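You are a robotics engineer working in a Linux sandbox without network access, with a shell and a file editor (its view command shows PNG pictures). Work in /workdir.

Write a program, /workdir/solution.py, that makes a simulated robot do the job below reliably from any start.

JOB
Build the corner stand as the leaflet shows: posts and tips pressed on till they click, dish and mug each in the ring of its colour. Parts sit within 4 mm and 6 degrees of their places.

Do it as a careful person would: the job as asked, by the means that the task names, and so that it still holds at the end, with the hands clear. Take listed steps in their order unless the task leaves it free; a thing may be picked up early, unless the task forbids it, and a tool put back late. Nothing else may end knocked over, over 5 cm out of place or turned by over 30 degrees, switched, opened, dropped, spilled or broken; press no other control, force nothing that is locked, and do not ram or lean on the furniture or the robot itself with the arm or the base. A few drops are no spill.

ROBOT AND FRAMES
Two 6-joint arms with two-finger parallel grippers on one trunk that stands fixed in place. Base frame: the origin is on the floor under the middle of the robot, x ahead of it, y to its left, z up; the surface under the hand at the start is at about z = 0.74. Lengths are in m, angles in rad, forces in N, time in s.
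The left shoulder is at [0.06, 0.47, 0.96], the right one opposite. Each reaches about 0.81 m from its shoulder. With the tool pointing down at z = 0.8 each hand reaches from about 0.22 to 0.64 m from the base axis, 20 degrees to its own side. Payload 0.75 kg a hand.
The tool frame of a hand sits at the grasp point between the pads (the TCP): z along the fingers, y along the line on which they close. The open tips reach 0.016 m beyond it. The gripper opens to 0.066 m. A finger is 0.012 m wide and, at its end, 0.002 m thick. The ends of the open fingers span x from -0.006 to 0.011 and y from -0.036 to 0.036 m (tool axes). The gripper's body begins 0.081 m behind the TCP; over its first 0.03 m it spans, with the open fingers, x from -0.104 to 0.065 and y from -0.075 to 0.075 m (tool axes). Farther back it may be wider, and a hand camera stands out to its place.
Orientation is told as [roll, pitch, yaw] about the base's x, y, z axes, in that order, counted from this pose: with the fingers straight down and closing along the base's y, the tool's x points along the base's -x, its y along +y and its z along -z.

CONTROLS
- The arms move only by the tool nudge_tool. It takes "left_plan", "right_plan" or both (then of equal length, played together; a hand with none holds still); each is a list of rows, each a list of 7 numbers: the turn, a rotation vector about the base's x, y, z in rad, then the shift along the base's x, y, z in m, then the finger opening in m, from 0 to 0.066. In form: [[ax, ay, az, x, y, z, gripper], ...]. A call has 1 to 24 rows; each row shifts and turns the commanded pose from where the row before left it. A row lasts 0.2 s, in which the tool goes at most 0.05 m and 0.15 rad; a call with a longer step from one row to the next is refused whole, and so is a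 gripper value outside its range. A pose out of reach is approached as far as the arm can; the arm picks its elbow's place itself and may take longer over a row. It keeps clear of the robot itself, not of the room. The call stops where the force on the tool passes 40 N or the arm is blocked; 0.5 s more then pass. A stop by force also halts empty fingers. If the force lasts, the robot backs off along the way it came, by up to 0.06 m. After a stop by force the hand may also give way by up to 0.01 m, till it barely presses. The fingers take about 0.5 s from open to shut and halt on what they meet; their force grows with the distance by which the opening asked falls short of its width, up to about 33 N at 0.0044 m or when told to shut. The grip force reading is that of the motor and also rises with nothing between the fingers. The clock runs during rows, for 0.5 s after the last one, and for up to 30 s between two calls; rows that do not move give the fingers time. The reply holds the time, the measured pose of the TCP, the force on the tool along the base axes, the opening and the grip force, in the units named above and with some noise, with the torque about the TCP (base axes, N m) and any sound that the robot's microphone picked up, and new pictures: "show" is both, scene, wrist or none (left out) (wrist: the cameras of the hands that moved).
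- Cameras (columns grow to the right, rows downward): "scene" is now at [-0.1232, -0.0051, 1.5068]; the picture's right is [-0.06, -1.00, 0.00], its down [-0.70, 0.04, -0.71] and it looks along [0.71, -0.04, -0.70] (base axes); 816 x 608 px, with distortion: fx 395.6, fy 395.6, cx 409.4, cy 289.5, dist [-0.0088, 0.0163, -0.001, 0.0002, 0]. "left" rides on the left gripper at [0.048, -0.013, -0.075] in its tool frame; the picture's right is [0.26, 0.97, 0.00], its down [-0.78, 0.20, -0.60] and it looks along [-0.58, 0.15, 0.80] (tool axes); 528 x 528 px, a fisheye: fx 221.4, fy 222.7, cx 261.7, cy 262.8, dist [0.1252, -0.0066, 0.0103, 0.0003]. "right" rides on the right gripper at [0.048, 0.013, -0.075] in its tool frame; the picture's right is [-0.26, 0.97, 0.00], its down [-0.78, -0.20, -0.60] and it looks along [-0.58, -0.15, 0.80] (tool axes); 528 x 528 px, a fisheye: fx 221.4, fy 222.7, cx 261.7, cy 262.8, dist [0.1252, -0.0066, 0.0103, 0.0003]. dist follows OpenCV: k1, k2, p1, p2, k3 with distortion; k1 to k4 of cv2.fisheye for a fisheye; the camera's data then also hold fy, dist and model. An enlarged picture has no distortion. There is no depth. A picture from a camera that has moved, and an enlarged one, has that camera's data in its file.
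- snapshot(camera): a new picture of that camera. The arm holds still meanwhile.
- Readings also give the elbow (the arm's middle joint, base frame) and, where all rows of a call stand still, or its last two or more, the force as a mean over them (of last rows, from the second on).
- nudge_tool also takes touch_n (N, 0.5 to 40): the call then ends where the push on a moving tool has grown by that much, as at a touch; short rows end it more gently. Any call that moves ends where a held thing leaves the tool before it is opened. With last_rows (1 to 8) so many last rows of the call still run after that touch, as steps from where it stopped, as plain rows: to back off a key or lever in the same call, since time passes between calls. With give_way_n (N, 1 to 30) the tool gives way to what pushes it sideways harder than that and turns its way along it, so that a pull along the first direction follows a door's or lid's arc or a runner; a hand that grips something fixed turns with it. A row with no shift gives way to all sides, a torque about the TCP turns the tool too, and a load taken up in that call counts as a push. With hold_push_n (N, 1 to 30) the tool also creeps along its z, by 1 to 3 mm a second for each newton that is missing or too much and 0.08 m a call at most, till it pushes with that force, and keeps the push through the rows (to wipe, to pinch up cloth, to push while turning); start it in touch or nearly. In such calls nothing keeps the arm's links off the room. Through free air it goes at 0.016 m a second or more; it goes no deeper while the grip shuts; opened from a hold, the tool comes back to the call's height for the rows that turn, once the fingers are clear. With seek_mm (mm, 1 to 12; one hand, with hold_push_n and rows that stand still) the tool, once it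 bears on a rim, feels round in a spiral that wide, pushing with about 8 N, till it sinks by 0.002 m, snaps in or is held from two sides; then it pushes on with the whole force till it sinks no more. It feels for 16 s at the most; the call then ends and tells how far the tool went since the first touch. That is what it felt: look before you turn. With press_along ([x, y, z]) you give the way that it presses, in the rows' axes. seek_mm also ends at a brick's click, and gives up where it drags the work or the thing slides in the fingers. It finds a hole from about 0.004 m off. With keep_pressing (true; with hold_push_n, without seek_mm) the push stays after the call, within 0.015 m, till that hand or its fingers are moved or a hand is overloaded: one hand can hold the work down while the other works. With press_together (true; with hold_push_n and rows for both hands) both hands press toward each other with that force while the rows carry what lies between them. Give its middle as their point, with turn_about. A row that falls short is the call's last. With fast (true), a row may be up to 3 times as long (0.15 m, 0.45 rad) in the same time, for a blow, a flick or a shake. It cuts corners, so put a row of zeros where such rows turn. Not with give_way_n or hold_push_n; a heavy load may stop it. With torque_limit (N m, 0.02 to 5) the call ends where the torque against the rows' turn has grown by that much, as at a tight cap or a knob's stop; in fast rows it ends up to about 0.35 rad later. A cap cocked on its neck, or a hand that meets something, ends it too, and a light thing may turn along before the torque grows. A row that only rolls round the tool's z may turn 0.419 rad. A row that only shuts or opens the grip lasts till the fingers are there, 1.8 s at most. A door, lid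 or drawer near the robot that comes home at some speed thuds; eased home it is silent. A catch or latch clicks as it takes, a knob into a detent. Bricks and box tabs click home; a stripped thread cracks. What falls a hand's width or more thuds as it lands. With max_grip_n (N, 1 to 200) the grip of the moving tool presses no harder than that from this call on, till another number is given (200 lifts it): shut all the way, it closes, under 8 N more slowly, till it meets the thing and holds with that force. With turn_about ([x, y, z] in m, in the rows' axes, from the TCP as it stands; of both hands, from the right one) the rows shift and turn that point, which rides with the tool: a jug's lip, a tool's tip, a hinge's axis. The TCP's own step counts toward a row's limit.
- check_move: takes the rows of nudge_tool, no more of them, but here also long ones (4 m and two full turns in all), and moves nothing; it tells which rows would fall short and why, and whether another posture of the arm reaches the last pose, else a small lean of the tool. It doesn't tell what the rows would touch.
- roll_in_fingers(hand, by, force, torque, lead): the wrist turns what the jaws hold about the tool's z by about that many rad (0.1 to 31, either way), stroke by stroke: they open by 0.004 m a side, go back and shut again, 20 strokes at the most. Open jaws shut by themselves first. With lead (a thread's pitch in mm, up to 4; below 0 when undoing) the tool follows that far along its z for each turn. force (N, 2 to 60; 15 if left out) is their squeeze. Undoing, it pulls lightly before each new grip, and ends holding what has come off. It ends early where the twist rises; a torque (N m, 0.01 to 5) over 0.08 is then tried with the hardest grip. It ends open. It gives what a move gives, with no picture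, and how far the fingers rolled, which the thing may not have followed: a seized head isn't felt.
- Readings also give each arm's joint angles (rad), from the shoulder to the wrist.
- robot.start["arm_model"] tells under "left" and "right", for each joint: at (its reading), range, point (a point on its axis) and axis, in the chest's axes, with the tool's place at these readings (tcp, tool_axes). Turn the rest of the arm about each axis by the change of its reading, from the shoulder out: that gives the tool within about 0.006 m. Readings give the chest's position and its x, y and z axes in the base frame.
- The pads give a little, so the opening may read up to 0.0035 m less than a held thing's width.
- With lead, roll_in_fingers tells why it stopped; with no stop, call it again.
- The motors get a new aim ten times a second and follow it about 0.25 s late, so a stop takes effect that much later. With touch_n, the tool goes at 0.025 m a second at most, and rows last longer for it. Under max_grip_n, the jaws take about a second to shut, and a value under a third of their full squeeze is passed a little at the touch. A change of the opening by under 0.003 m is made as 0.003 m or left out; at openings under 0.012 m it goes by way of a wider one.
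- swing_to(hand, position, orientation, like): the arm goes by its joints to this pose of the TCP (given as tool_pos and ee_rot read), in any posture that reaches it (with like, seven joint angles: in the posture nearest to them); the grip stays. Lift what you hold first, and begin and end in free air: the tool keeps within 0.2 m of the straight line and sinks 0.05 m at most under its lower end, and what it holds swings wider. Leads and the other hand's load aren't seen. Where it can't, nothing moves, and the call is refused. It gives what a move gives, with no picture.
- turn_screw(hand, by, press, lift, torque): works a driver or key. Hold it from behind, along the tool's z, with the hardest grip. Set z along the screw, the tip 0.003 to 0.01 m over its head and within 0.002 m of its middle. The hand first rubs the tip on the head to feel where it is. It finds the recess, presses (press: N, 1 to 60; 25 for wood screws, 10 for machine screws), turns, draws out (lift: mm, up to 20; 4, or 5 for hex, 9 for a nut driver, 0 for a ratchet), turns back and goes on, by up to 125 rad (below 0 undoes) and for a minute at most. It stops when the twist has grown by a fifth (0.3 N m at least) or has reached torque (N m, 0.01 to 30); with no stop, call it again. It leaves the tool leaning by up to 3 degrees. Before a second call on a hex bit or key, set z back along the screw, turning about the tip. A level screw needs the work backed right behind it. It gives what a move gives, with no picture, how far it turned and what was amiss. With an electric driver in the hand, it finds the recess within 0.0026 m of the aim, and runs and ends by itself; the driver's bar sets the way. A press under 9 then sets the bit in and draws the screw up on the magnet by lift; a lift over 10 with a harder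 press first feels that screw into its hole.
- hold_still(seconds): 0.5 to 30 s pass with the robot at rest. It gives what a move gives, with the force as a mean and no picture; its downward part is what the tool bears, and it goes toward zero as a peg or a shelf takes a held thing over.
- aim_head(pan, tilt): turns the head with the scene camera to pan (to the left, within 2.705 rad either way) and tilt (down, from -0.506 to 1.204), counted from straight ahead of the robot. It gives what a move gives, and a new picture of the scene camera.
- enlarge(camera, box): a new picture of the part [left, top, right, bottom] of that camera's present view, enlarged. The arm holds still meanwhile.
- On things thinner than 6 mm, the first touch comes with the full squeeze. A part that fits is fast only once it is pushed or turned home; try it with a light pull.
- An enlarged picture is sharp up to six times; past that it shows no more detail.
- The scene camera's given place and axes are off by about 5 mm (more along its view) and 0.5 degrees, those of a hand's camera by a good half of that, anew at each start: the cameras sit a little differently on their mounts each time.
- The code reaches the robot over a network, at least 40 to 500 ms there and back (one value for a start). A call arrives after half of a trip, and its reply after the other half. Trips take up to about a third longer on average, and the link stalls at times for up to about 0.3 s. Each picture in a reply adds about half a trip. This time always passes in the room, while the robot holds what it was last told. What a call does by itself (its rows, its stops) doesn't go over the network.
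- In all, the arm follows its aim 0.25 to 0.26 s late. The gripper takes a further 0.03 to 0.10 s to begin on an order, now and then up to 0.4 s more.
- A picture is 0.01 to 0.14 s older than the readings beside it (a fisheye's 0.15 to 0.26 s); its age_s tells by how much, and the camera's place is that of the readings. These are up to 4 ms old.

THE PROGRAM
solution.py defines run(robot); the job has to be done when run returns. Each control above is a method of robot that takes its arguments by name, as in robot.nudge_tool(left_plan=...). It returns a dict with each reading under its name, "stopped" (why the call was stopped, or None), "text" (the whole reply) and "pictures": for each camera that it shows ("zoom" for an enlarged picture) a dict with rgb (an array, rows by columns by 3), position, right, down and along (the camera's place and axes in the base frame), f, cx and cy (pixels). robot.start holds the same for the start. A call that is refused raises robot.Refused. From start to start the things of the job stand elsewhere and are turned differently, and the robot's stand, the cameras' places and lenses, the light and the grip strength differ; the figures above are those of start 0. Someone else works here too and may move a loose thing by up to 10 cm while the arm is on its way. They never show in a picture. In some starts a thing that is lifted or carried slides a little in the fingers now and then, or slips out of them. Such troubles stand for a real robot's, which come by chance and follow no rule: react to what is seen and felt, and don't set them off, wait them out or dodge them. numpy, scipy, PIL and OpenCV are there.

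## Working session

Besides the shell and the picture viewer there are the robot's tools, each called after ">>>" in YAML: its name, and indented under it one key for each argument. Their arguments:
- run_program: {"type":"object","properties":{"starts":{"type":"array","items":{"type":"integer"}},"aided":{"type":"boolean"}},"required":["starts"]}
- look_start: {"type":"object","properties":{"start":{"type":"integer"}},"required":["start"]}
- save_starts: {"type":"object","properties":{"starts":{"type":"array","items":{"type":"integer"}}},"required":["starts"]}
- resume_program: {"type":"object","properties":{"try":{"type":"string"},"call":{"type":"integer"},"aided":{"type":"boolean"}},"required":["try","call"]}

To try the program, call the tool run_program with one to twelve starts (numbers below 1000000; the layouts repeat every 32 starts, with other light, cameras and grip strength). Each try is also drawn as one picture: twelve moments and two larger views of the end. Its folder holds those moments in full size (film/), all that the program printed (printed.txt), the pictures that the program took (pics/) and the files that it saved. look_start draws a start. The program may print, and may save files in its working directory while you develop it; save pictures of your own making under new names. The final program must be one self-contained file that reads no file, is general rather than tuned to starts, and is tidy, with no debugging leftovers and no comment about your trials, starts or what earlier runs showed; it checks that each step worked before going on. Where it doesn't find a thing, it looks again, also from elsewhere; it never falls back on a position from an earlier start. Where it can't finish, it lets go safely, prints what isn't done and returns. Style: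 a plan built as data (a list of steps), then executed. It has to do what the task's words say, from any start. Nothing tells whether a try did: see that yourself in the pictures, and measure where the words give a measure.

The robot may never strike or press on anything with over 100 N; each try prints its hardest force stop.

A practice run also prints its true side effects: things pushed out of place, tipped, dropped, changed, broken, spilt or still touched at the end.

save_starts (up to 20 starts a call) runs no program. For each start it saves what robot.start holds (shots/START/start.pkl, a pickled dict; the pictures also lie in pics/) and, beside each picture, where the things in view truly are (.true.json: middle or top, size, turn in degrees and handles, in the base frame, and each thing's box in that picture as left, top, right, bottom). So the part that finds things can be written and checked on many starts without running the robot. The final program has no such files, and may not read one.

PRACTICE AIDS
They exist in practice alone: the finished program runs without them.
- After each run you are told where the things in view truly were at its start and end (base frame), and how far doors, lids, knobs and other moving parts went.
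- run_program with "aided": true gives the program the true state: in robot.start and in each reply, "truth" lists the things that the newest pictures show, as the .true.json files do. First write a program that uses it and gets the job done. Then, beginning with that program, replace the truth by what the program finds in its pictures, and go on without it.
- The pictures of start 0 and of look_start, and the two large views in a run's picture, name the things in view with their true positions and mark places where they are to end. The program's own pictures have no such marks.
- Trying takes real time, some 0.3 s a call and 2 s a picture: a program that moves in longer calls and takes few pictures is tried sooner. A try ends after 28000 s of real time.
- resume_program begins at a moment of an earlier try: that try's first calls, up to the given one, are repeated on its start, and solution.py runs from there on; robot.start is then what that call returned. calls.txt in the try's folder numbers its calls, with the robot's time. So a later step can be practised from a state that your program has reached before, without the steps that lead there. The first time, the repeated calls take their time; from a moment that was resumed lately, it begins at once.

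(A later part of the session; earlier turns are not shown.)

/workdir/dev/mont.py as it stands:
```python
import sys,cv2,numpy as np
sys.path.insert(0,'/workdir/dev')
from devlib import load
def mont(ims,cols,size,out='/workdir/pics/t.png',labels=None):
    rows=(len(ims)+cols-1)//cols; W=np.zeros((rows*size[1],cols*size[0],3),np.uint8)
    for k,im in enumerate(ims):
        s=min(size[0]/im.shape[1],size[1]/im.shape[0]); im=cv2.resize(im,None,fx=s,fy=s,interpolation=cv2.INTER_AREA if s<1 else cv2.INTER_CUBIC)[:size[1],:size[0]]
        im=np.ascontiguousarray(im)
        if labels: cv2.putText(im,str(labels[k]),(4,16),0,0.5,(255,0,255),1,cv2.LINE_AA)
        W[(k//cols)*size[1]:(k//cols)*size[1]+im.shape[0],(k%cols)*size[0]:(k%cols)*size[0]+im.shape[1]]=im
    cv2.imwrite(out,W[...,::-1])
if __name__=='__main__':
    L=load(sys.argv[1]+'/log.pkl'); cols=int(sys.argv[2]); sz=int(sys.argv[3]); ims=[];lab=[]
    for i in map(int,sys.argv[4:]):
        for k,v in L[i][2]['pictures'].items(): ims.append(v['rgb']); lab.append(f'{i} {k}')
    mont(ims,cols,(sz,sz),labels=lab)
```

View /workdir/pics/t.png

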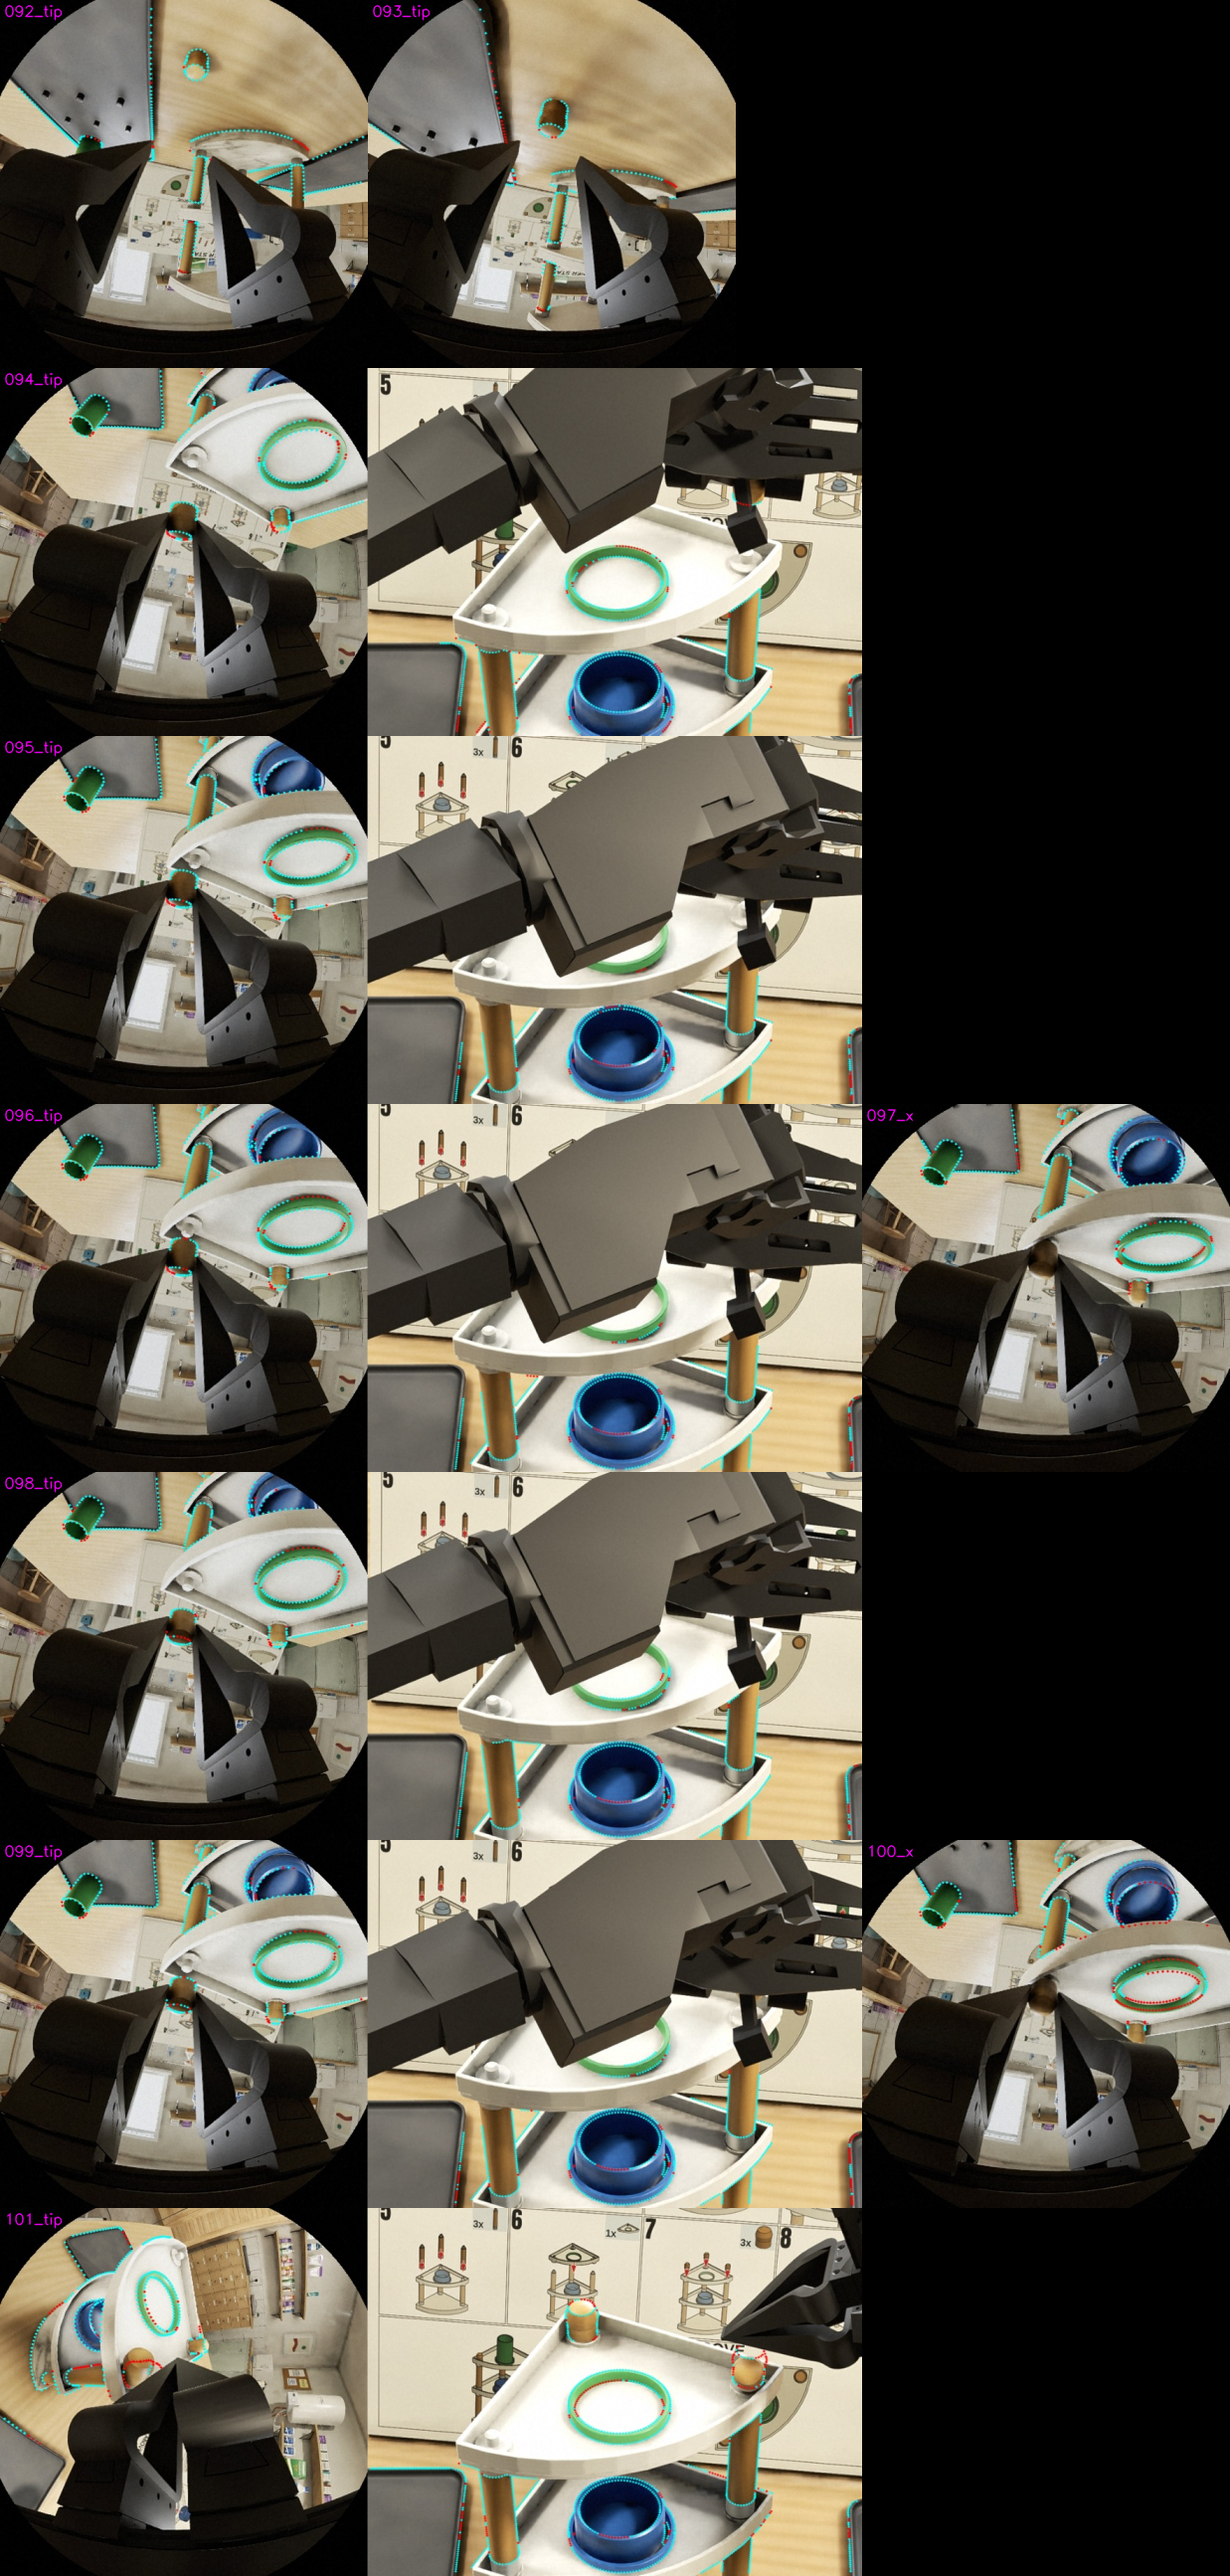

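```bash
cd /workdir && cat dev/core.py && cat dev/tiptruth.py && ls runs | tail -40 | tr '\n' ' ' && du -sh runs && df -h /workdir | tail -1; nproc
```

```text
import glob,pickle,json,os,sys
sys.path.insert(0,'/workdir/dev')
_S=os.environ.get('SRC','src')
for _f in sorted(_S+'/'+f for f in os.listdir('/workdir/'+_S) if f.endswith('.py')):
    exec(compile(open('/workdir/'+_f).read(),_f,'exec'))
from devlib import load, Rec
def LOG(*a): pass
def support(e,tol=1.5): return int((e.found&(abs(e.errors())<tol)).sum())
Edges.support=support
from mont import mont
np.set_printoptions(precision=4, suppress=True, linewidth=170)
def flat_pose(x,y,z,yaw=0.): return pose((x,y,z))@about(Z,yaw)
def mm(t): return (np.array(t)*[1e3,1e3,1e3,57.3,57.3,57.3][:len(t)]).round(1)
def truth_things(ts):
    out=[Thing('table',flat_pose(0,0,0.74))]
    for t in ts:
        n=t['name']; c=np.array(t['centre']); z=c[2]-t['size'][2]/2; yaw=np.radians(t['yaw']-90)
        k={'marble stand base':'base','bamboo post':'post','post tip':'tip','round soap dish':'dish','tooth mug':'mug','black shelf tray':'tray','black post tray':'tray'}.get(n,'tray' if 'tray' in n else n)
        if 'leaflet' in n: out.append(Thing('leaflet',flat_pose(c[0],c[1],0.74,np.radians(t['yaw']+90))@pose((-0.0965,0,0)))); continue
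        if k not in SHAPES: continue
        if t['tilt']==0: z=t['foot_top_z'][0]
        P=flat_pose(c[0],c[1],z,yaw)
        if k in('base','soap shelf','mug shelf'): P=P@pose((-0.07,-0.07,0))
        if t['tilt']>80 and k=='tip': P=flat_pose(c[0],c[1],0.74,np.pi/2)@lying('tip',1)[0]
        out.append(Thing(k,P))
    return out
def draw(view,edges,scale=1):
    im=view.rgb.astype(np.uint8).copy(); im=cv2.resize(im,None,fx=scale,fy=scale,interpolation=cv2.INTER_CUBIC) if scale!=1 else im
    for e in edges:
        if e.view is not view or not len(e.local): continue
        px=view.project(apply(e.thing.pose,e.local)); ok=e.found&(abs(e.errors())<1.5)
        for p,o in zip(px,ok):
            q=((p+0.5)*scale-0.5)*16
            cv2.circle(im,(int(q[0]),int(q[1])),18,(0,255,255) if o else (255,0,0),-1,cv2.LINE_AA,4)
    return im
def shapes_for(g):
    keep=dict(G); G.update(g); S=make_shapes(); G.update(keep); return S
def calibrate(groups, keys, rounds=6, G=None):
    """groups: list of (views, things, subjects, priors)"""
    from scipy.spatial import cKDTree
    G=dict(G or globals()['G'])
    def setshapes(G):
        S=shapes_for(G)
        for _,things,_,_ in groups:
            for t in things:
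                if t.kind in S: t.reshape(S[t.kind])
        return S
    for rd in range(rounds):
        setshapes(G); reach=[8,6,4,3,3,3,3,3,3,3][rd]
        H=np.eye(len(keys))/0.003**2; g=np.zeros(len(keys)); tot=[0,0,0]
        SS=[shapes_for({**G,k:G[k]+2e-5}) for k in keys]
        for views,things,subjects,priors in groups:
            fit(views,things,subjects,priors,(reach,reach)); free=list(priors); E=all_edges(views,things,subjects)
            for e in E: e.search(reach)
            Js=[];Jg=[];w=[];er=[]
            for e in E:
                eye=apply(inv(e.thing.pose),e.view.eye); sp=max(5/e.view.scale_at(e.thing.centre),0.0006)
                base=e.view.project(apply(e.thing.pose,e.local)); cols=[]
                for S in SS:
                    P=np.vstack([p for s in S[e.thing.kind] for p,_ in s.edges(eye,sp)])
                    d,i=cKDTree(P).query(e.local); c=((e.view.project(apply(e.thing.pose,P[i]))-base)*e.normals).sum(1)/2e-5
                    cols.append(np.where(d<1e-4,c,0))
                Jg.append(np.array(cols).T); Js.append(e.slopes(free)); r=e.errors(); er.append(r); w.append(e.found/(1+(r/(0.4*reach))**2)**2)
                tot[0]+=len(r); tot[1]+=e.support(); tot[2]+=(np.minimum(abs(r),1.5)*e.found).sum()
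            Js,Jg,w,er=np.vstack(Js),np.vstack(Jg),np.concatenate(w),np.concatenate(er)
            A=Js.T@(w[:,None]*Js)+block_diag(*[inv(priors[b]) for b in free]); B=Js.T@(w[:,None]*Jg); Ai=inv(A)
            H+=Jg.T@(w[:,None]*Jg)-B.T@Ai@B; g+=Jg.T@(w*er)-B.T@Ai@(Js.T@(w*er))
        st=np.linalg.solve(H,g)
        for k,s in zip(keys,st): G[k]+=s
        print(rd,tot[0],tot[1],'mean err %.3f'%(tot[2]/tot[0]))
    setshapes(G)
    print(' '.join('%s=%.2f(%.2f)'%(k,G[k]*1e3,s*1e3) for k,s in zip(keys,np.sqrt(np.diag(inv(H))))))
    return G
def upgrade(b):
    b.scene.__dict__.setdefault('floors',[('table','tray'),FLAT])
    for t in b.scene.things: t.reshape(SHAPES[t.kind]); t.__dict__.setdefault('home',bool(t.holder and not t.in_hand))
def load_state(run,call):
    u=pickle.Unpickler(open(f'/workdir/runs/{run}/state{call:03d}.pk','rb')); u.persistent_load=lambda p:None
    b,_=u.load(); upgrade(b); return b
def load_look(path):
    u=pickle.Unpickler(open(path,'rb')); u.persistent_load=lambda p:None
    sc,arm,part,views,subjects=u.load()
    for v in views: v.rgb=cv2.imdecode(v.rgb,1)
    for t in sc.things: t.reshape(SHAPES[t.kind])
    return sc,arm,part,views,subjects
import sys; sys.path.insert(0,'/workdir/dev')
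from core import *
def replies(run):
    with open(f'/workdir/runs/{run}/log.pkl','rb') as f:
        while 1:
            try: yield pickle.load(f)
            except EOFError: return
def tips_on_shelf(r):
    sh=[t for t in r.get('truth') or [] if t['name']=='mug shelf']
    if not sh or not r.get('pictures'): return None
    c=np.array(sh[0]['centre']); S=flat_pose(c[0],c[1],c[2]-.013,np.radians(sh[0]['yaw']-90))@pose((-.07,-.07,0)); out=[]
    for t in r['truth']:
        if t['name']=='post tip' and t['centre'][2]>0.95:
            c=apply(inv(S),t['centre']); k=min(range(3),key=lambda k:norm(c[:2]-PEGS[k]))
            out.append((k,mm(np.r_[c[:2]-PEGS[k],c[2]-STUD_FOOT-.011]).tolist(),t['tilt']))
    return sorted(out)
if __name__=='__main__':
    a,b=int(sys.argv[2]),int(sys.argv[3]); last=None
    for i,(n,kw,r) in enumerate(replies(sys.argv[1])):
        out=tips_on_shelf(r)
        if a<=i<=b and out and out!=last: print(i,out); last=out; T=r['truth']
    print([t for t in T if t['name'] in('post tip','mug shelf')][:2])
028_start12 029_start11 029_start13 029_start16 029_start17 029_start19 029_start2 029_start31 029_start4 030_start11 031_start13 032_start13 032_start2 032_start20 032_start22 032_start23 032_start30 032_start31 032_start9 033_start19 033_start25 033_start3 033_start6 034_start30 035_start0 035_start20 035_start24 035_start26 035_start28 035_start29 035_start30 035_start31 036_start1 036_start17 036_start20 036_start26 036_start29 036_start3 036_start30 036_start5 17G	runs
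/dev/vda        252G   19G   63G  23% /
2
```

```bash
cd /workdir && cat src/g_routes.py && cat src/a_geom.py
```

```text
# ----------------------------------------------------------------------------
# Grasps, and routes from where a part is to its seat
# ----------------------------------------------------------------------------

# The ways to hold each round part: the width between the fingers, how far off the axis and how high they hold it,
# how far beyond the TCP, and what that costs.
HOLDS = {"post": [(0.018, 0, 0.068, 0.002, 0.0), (0.018, 0, 0.068, 0.011, 0.5)],
         "tip": [(0.02, 0, 0.0145, 0.009, 0.0), (0.02, 0, 0.012, 0.011, 0.5)],
         "dish": [(0.056, 0, 0.016, 0.009, 0.5), (WALL, 0.0265, 0.016, 0.009, 0.0), (WALL, -0.0265, 0.016, 0.009, 0.0)],
         "mug": [(0.048, 0, 0.052, 0.002, 0.0), (0.048, 0, 0.06, 0.011, 0.8)]}
RELAY_COST = 5.0


class Grasp(NamedTuple):
    tool: np.ndarray    # the tool's pose in the part's frame
    width: np.ndarray   # of the part between the fingers
    cost: np.ndarray


class Route(NamedTuple):
    cost: float
    part: Thing
    arm: Arm
    tool: np.ndarray    # the tool's pose as it takes the part
    width: float
    ghosts: list        # if the part is only set aside: things that it is to keep clear of, though they are not there


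def cheapest(routes):
    return min(routes, key=lambda route: route.cost)


def opening_for(width):
    return np.minimum(width + 0.02, OPEN) * (width > 0)


def grasps_of(kind):
    """All the grasps of a part: a round one is held by its sides or its wall, a shelf by its wall."""
    def fingers_at(point, heading, leans, depth, width, costs):
        return pose(point) @ leaning(heading, leans) @ pose((-0.003, 0, -depth)), np.full(len(leans), width), costs

    families = []
    for width, aside, height, depth, cost in HOLDS.get(kind, ()):
        leans = np.arange(-3.1, 3.15, 0.1) if kind in ("post", "tip") else np.arange(-0.3, 1.0 if aside else 1.5, 0.05)
        families.append(fingers_at((0, aside, height), 0, leans, depth, width, cost + np.minimum((leans - 0.35) ** 2, 1.5)))
    if kind not in HOLDS:
        leans, wall = np.arange(-0.3, 0.75, 0.1), quadrant(WALL / 2)
        for start, end, share in ((0, 1, 0.42), (0, 1, 0.54), (-1, 0, 0.58), (-1, 0, 0.46), (4, 5, 0.5), (9, 10, 0.5)):
            along = wall[end] - wall[start]
            families += [fingers_at((*wall[start] + share * along, 0.022), np.arctan2(y, x), leans, 0.009, WALL, (leans - 0.2) ** 2)
                         for x, y in (along, -along)]
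    return Grasp(*map(np.concatenate, zip(*families)))


def pushes_on(part):
    """The ways to press on a part's top with the shut fingers leaning so far that the outer side of one lies level."""
    leans, sides = np.array(list(itertools.product((1.04, 1.11, 1.18), (-1, 1)))).T
    backs = FINGER_BACK * np.c_[np.ones(6), -sides, np.ones(6)]
    return Grasp(pose(2 * part.middle) @ leaning(0, leans) @ about(Z, sides * np.pi / 2) @ pose(-backs),
                 np.zeros(6), 5 * (1.18 - leans))


def same_poses(kind, frame):
    """The poses in which a part looks as it does in this one, and in which the fingers can get round it."""
    return frame @ all_round(1 if kind not in ROUND else 24 if abs(frame[2, 2]) > 0.5 else 2)


def surface_points(solid, spacing):
    points = []
    for a, b, c in solid.corners()[ConvexHull(solid.corners()).simplices]:
        count = int(max(norm(b - a), norm(c - a), norm(c - b)) / spacing * 1.5) + 1
        points += [a + (i * (b - a) + j * (c - a)) / count for i in range(count + 1) for j in range(count + 1 - i)]
    points = np.array(points)
    return np.vstack([solid.corners(), points[np.unique(points // spacing, axis=0, return_index=True)[1]]])


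@functools.cache
def hand_points(side):
    """Points on the shut hand, how they move as it opens, and the distance that each is to keep."""
    parts = list(map(surface_points, hand_solids(side, 0), (0.005, 0.005, 0.012, 0.012, 0.02, 0.028, 0.02, 0.014)))
    points = np.vstack(parts)
    parting = np.repeat([-0.5, 0.5, -0.5, 0.5, 0, 0, 0, 0], list(map(len, parts)))
    return points, np.outer(parting, (0, 1, 0)), 0.08 * (FINGER[0][2] - points[:, Z])


class Terrain:
    """The things as seen from straight above: how high they reach, and how much room there is beside them."""

    CELL, LAYER = 0.0025, 0.003
    CORNER = REACH_LOW - 0.05

    def __init__(self, things):
        self.cells = np.stack(np.meshgrid(*map(np.arange, self.CORNER, REACH_HIGH + 0.1, [self.CELL] * 2), indexing="ij"), -1)
        self.height = heights(things, self.cells.reshape(-1, 2))[0].reshape(self.cells.shape[:2])
        levels = np.arange(TABLE_TOP + 1e-4, self.height.max() + self.LAYER, self.LAYER)
        self.beside = np.array([cv2.distanceTransform((self.height < z).astype(np.uint8), cv2.DIST_L2, 5).clip(0, 255)
                                .astype(np.uint8) for z in levels])

    def room_at(self, points):
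        """How far each point could be moved sideways before it met something."""
        row, column = np.moveaxis(np.clip((points[..., :2] - self.CORNER) / self.CELL + 0.5, 0,
                                          np.array(self.height.shape) - 1).astype(int), -1, 0)
        layer = np.clip((points[..., Z] - TABLE_TOP) / self.LAYER + 1, 0, len(self.beside) - 1).astype(int)
        return np.where(points[..., Z] > self.height[row, column], self.beside[layer, row, column] - 0.5, -1) * self.CELL

    def room(self, arm, joints, opening, under=0.001, load=np.zeros((0, 3))):
        """The room round an arm in each posture, with some points that it carries and a gap kept under it all."""
        points, parting, margins = hand_points(arm.side)
        _, _, elbow, wrist, *_ = arm.linkage.frames(joints + arm.error[:6])
        forearm = np.linspace(elbow[:, :3, 3], wrist[:, :3, 3], 12, axis=1)
        tools = arm.true_pose(joints)
        points = np.hstack([apply(tools, points + np.multiply.outer(opening, parting)), apply(tools, load), forearm])
        margins = np.r_[margins, np.zeros(len(load)), np.full(12, 0.05)]
        return (self.room_at(points - np.outer(margins + under, UP)) - margins).min(1)

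    def free_spots(self, radius):
        """Places among the things, and so surely over the table, where the floor is level and clear all round."""
        outline = self.cells[self.height > TABLE_TOP + 0.001]
        sides = ConvexHull(outline).equations
        disc = cv2.getStructuringElement(cv2.MORPH_ELLIPSE, (2 * int(radius / self.CELL) + 1,) * 2)
        free = ((cv2.dilate(self.height, disc) - cv2.erode(self.height, disc) < 0.001) & (self.height < TABLE_TOP + 0.007)
                & (self.cells @ sides[:, :2].T + sides[:, 2] < -0.02).all(-1))
        spots, depths = np.dstack([self.cells, self.height])[free], cv2.distanceTransform(free.astype(np.uint8), cv2.DIST_L2, 5)[free]
        chosen = []
        while len(spots):
            chosen.append(spots[depths.argmax()])
            apart = norm(spots - chosen[-1], axis=1) > 0.045
            spots, depths = spots[apart], depths[apart]
        return chosen

    def path(self, arm, goal, opening):
        """Joint angles that lead straight up, across at the least safe height, and straight down to the goal."""
        load = np.zeros((0, 3))
        if arm.held:
            load = apply(inv(arm.pose) @ arm.held.pose, np.vstack([surface_points(s, 0.012) for s in arm.held.solids]))
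        for height in max(arm.pose[2, 3], goal[2, 3]) + np.arange(0, 0.4, 0.025):
            up, down = (arm.joints_for(raised(end, np.linspace(0, height - end[2, 3], int((height - end[2, 3]) / 0.025) + 2)),
                                       JOINT_LOW[2]).clip(JOINT_LOW - 0.1, JOINT_HIGH) for end in (arm.pose, goal))
            across = np.linspace(up[-1], down[-1], int(max(abs(down[-1] - up[-1]) / (0.045, 0.06, 0.1, 0.12, 0.12, 0.12))) + 2)
            path = np.vstack([up[1:], across[1:], down[-2::-1]])
            if self.room(arm, across, opening, 0.025, load).min() > 0.025 and abs(np.diff(path, axis=0)).max() < 0.6:
                return path
        raise Trouble(f"the {arm.name} arm has no free way")


class Planner:
    """Chooses the arm, the grasp and any stops on the table by which a part gets to its seat."""

    def __init__(self, scene, part, seat, ghosts=(), leniency=0.0):
        self.arms, self.part, self.seats = scene.arms, part, same_poses(part.kind, seat)
        self.grasps, self.ghosts, self.leniency = grasps_of(part.kind), ghosts, leniency
        others = [thing for thing in scene.things if thing is not part]
        self.now = Terrain(others)
        self.later = Terrain([*others, *ghosts]) if ghosts else self.now

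    def costs(self, terrain, arm, frames, grasps, leniency):
        """How awkward it is to hold the part in each frame by each grasp; infinite where it can't be done."""
        tools, openings = (frames[:, None] @ grasps.tool).reshape(-1, 4, 4), np.tile(opening_for(grasps.width), len(frames))
        wrists = tools[:, :2, 3] - arm.linkage.hand * tools[:, :2, Z]
        usable = np.flatnonzero((tools[:, 2, Z] < -0.25) & (norm(wrists, axis=1) > WRIST_TO_TRUNK)
                                & (apply(tools, HAND_BULGE)[:, 0, X] > BODY_FRONT))
        costs = np.full(len(tools), np.inf)
        margin = np.array([0.0, 0.02, 0.05, 0.15, 0.08, 0.15]) * (1 - leniency)
        for height in (0.025, 0.0):
            joints = arm.joints_for(raised(tools[usable], height)).reshape(-1, 6)
            within = ((joints > JOINT_LOW + margin) & (joints < JOINT_HIGH - margin)).all(1)
            usable, joints = usable[within], joints[within]
        for some in np.array_split(np.arange(len(usable)), len(usable) // 300 + 1) if len(usable) else ():
            room = terrain.room(arm, joints[some], openings[usable[some]], 0.001 - 0.002 * leniency)
            _, _, bend, roll, wrist, spin = joints[some].T
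            costs[usable[some]] = np.where(
                room < 0.003 - 0.002 * leniency, np.inf,
                (0.006 / room.clip(0.001, 0.02)) ** 2 + (np.maximum(0.95 - bend, 0) / 0.33) ** 2
                + (np.maximum(0.7 - wrist, 0) / 0.35) ** 2 + 0.6 * roll ** 2 + 0.08 * spin ** 2
                + sum(2.5 * np.exp(-(norm(joints[some] - bad, axis=1) / 0.4) ** 2) for bad in arm.bad_postures))
        return costs.reshape(len(frames), len(grasps.tool))

    def direct(self):
        """For each arm and grasp: the cost of going straight to the seat."""
        return {arm: self.costs(self.later, arm, self.seats, self.grasps, self.leniency).min(0) + self.grasps.cost
                for arm in self.arms}

    def relays(self):
        """Poses in which the part may be put down, the cost of going on from each, and the cost for each arm
        and grasp of going by way of them."""
        kind = self.part.kind
        attitudes = [pose()] if kind in ROUND else list(upright(kind, 12))
        if self.part.pose[2, 2] < 0.5 and kind in LYING_RADIUS:
            attitudes += list(lying(kind, 12))
        spots = np.repeat(self.later.free_spots(0.7 * self.part.size + 0.01), len(attitudes), axis=0)
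        if not len(spots):
            raise Trouble(f"there is no room to put the {kind} down")
        stops = [same_poses(kind, pose(spot) @ attitude) for spot, attitude in zip(spots, itertools.cycle(attitudes))]
        sizes = [len(stop) for stop in stops]
        hard_to_see = 1.5 * (kind == "tip") * (spots[:, Z] < TABLE_TOP + 0.002)  # wood on wood
        reach = {arm: np.minimum.reduceat(self.costs(self.later, arm, np.vstack(stops), self.grasps, self.leniency),
                                          np.cumsum(sizes) - sizes) for arm in self.arms}
        relayed = self.direct
        for _ in range(3):
            rest = RELAY_COST + hard_to_see + np.min([(reach[arm] + np.minimum(self.direct[arm], relayed[arm])).min(1)
                                                      for arm in self.arms], axis=0)
            relayed = {arm: (reach[arm] + rest[:, None]).min(0) + self.grasps.cost for arm in self.arms}
        return np.vstack(stops), np.repeat(rest, sizes), relayed

    def best(self, frame, grasps, onward, terrain):
        """The best of some grasps of the part in a frame, given for each arm and grasp the cost of going on."""
        frames, routes = same_poses(self.part.kind, frame), []
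        for arm in self.arms:
            costs = self.costs(terrain, arm, frames, grasps, self.leniency) + onward[arm]
            which, grasp = np.unravel_index(costs.argmin(), costs.shape)
            routes.append(Route(costs.min(), self.part, arm, frames[which] @ grasps.tool[grasp], grasps.width[grasp], self.ghosts))
        return cheapest(routes)

    def pick(self, onward, terrain):
        return self.best(self.part.pose, self.grasps, onward, terrain)

    def push(self):
        pushes = pushes_on(self.part)
        return self.best(self.seats[0], pushes, dict.fromkeys(self.arms, pushes.cost), self.now)

    def straight(self):
        return self.pick(self.direct, self.now)

    def relayed(self):
        return self.pick(self.relays[2], self.now)

    def hemmed_in(self):
        """Whether the part will be hard to take once the ghosts are there."""
        anywhere = dict.fromkeys(self.arms, self.grasps.cost)
        return self.pick(anywhere, self.later).cost > self.pick(anywhere, self.now).cost + RELAY_COST

    def place(self, arm, to_seat):
        """Where a held part is to go next: its pose there and, unless that is its seat, how far over it it is let go."""
        def costs_at(frames):
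            return self.costs(self.later, arm, frames, grasp, 1.0)[:, 0]

        grasp = Grasp((inv(self.part.pose) @ arm.pose)[None], np.array([arm.gap]), 0.0)
        seat_costs = costs_at(self.seats) + (0 if to_seat else np.inf)
        if seat_costs.min() > RELAY_COST + 3:
            stops, rest, _ = self.relays
            for fall in (0.0, 0.008, 0.016, 0.03):
                costs = costs_at(raised(stops, fall)) + np.minimum(rest, 100) + 200 * bool(fall)
                if costs.min() < seat_costs.min():
                    return stops[costs.argmin()], fall
        if np.isinf(seat_costs.min()):
            raise Trouble(f"there is no place for the {self.part.kind}")
        return self.seats[seat_costs.argmin()], None
"""Builds the corner stand as its leaflet shows.

The job is a list of steps (leaflet_plan) that a Builder carries out in order. Every thing is found by laying a
model of its edges on the pictures; the same pictures show where the soft arms truly are. After each move the
program checks what came of it, and where something is amiss it looks over the table again and plans anew.
"""

import collections
import contextlib
import functools
import itertools
from typing import NamedTuple

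import cv2
import numpy as np
from scipy.linalg import block_diag
from scipy.ndimage import gaussian_filter1d
from scipy.spatial import ConvexHull
from scipy.spatial.transform import Rotation


class Trouble(Exception):
    """A step did not go as planned."""


# ----------------------------------------------------------------------------
# Poses (4 x 4 matrices in the base frame)
# ----------------------------------------------------------------------------

X, Y, Z = range(3)
UP = np.array([0.0, 0.0, 1.0])
CUBE = np.array(list(itertools.product((-1, 1), repeat=3)))
DISC = np.mgrid[-1:1:51j, -1:1:51j].reshape(2, -1).T
inv, norm = np.linalg.inv, np.linalg.norm


def turn(vector):
    return cv2.Rodrigues(np.array(vector, float))[0]


def pose(position=(0, 0, 0), axes=np.eye(3)):
    frames = np.zeros(np.shape(position)[:-1] + (4, 4)) + np.eye(4)
    frames[..., :3, :3], frames[..., :3, 3] = axes, position
    return frames


def about(axis, angles):
    """Turns about the X, Y or Z axis."""
    frames = np.zeros(np.shape(angles) + (4, 4)) + np.eye(4)
    a, b = (axis + 1) % 3, (axis + 2) % 3
    frames[..., a, a] = frames[..., b, b] = np.cos(angles)
    frames[..., b, a], frames[..., a, b] = np.sin(angles), -np.sin(angles)
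    return frames


def all_round(count):
    return about(Z, np.arange(count) * 2 * np.pi / count)


def raised(frames, height):
    return pose(np.multiply.outer(height, UP)) @ frames


def apply(frames, points):
    points = np.asarray(points, float)
    if frames.ndim == 2:
        return points @ frames[:3, :3].T + frames[:3, 3]
    return points @ np.swapaxes(frames[:, :3, :3], 1, 2) + frames[:, None, :3, 3]


def twisted(frame, twist):
    """The frame shifted by twist[:3] and turned by twist[3:] about its origin."""
    return pose(frame[:3, 3] + twist[:3], turn(twist[3:]) @ frame[:3, :3])


def twist_between(start, goal):
    return np.r_[goal[:3, 3] - start[:3, 3], Rotation.from_matrix(goal[:3, :3] @ start[:3, :3].T).as_rotvec()]


def unit(vectors):
    vectors = np.asarray(vectors, float)
    return vectors / np.maximum(norm(vectors, axis=-1, keepdims=True), 1e-12)


def swing(a, b):
    """The shortest turn that takes direction a to direction b."""
    axis = np.cross(a, b)
    return turn(unit(axis) * np.arctan2(norm(axis), np.dot(a, b)))


def spread(shift, tilt, height=None, yaw=None):
    """The covariance of a twist."""
    return np.diag(np.array([shift, shift, shift if height is None else height,
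                             tilt, tilt, tilt if yaw is None else yaw]) ** 2)
```

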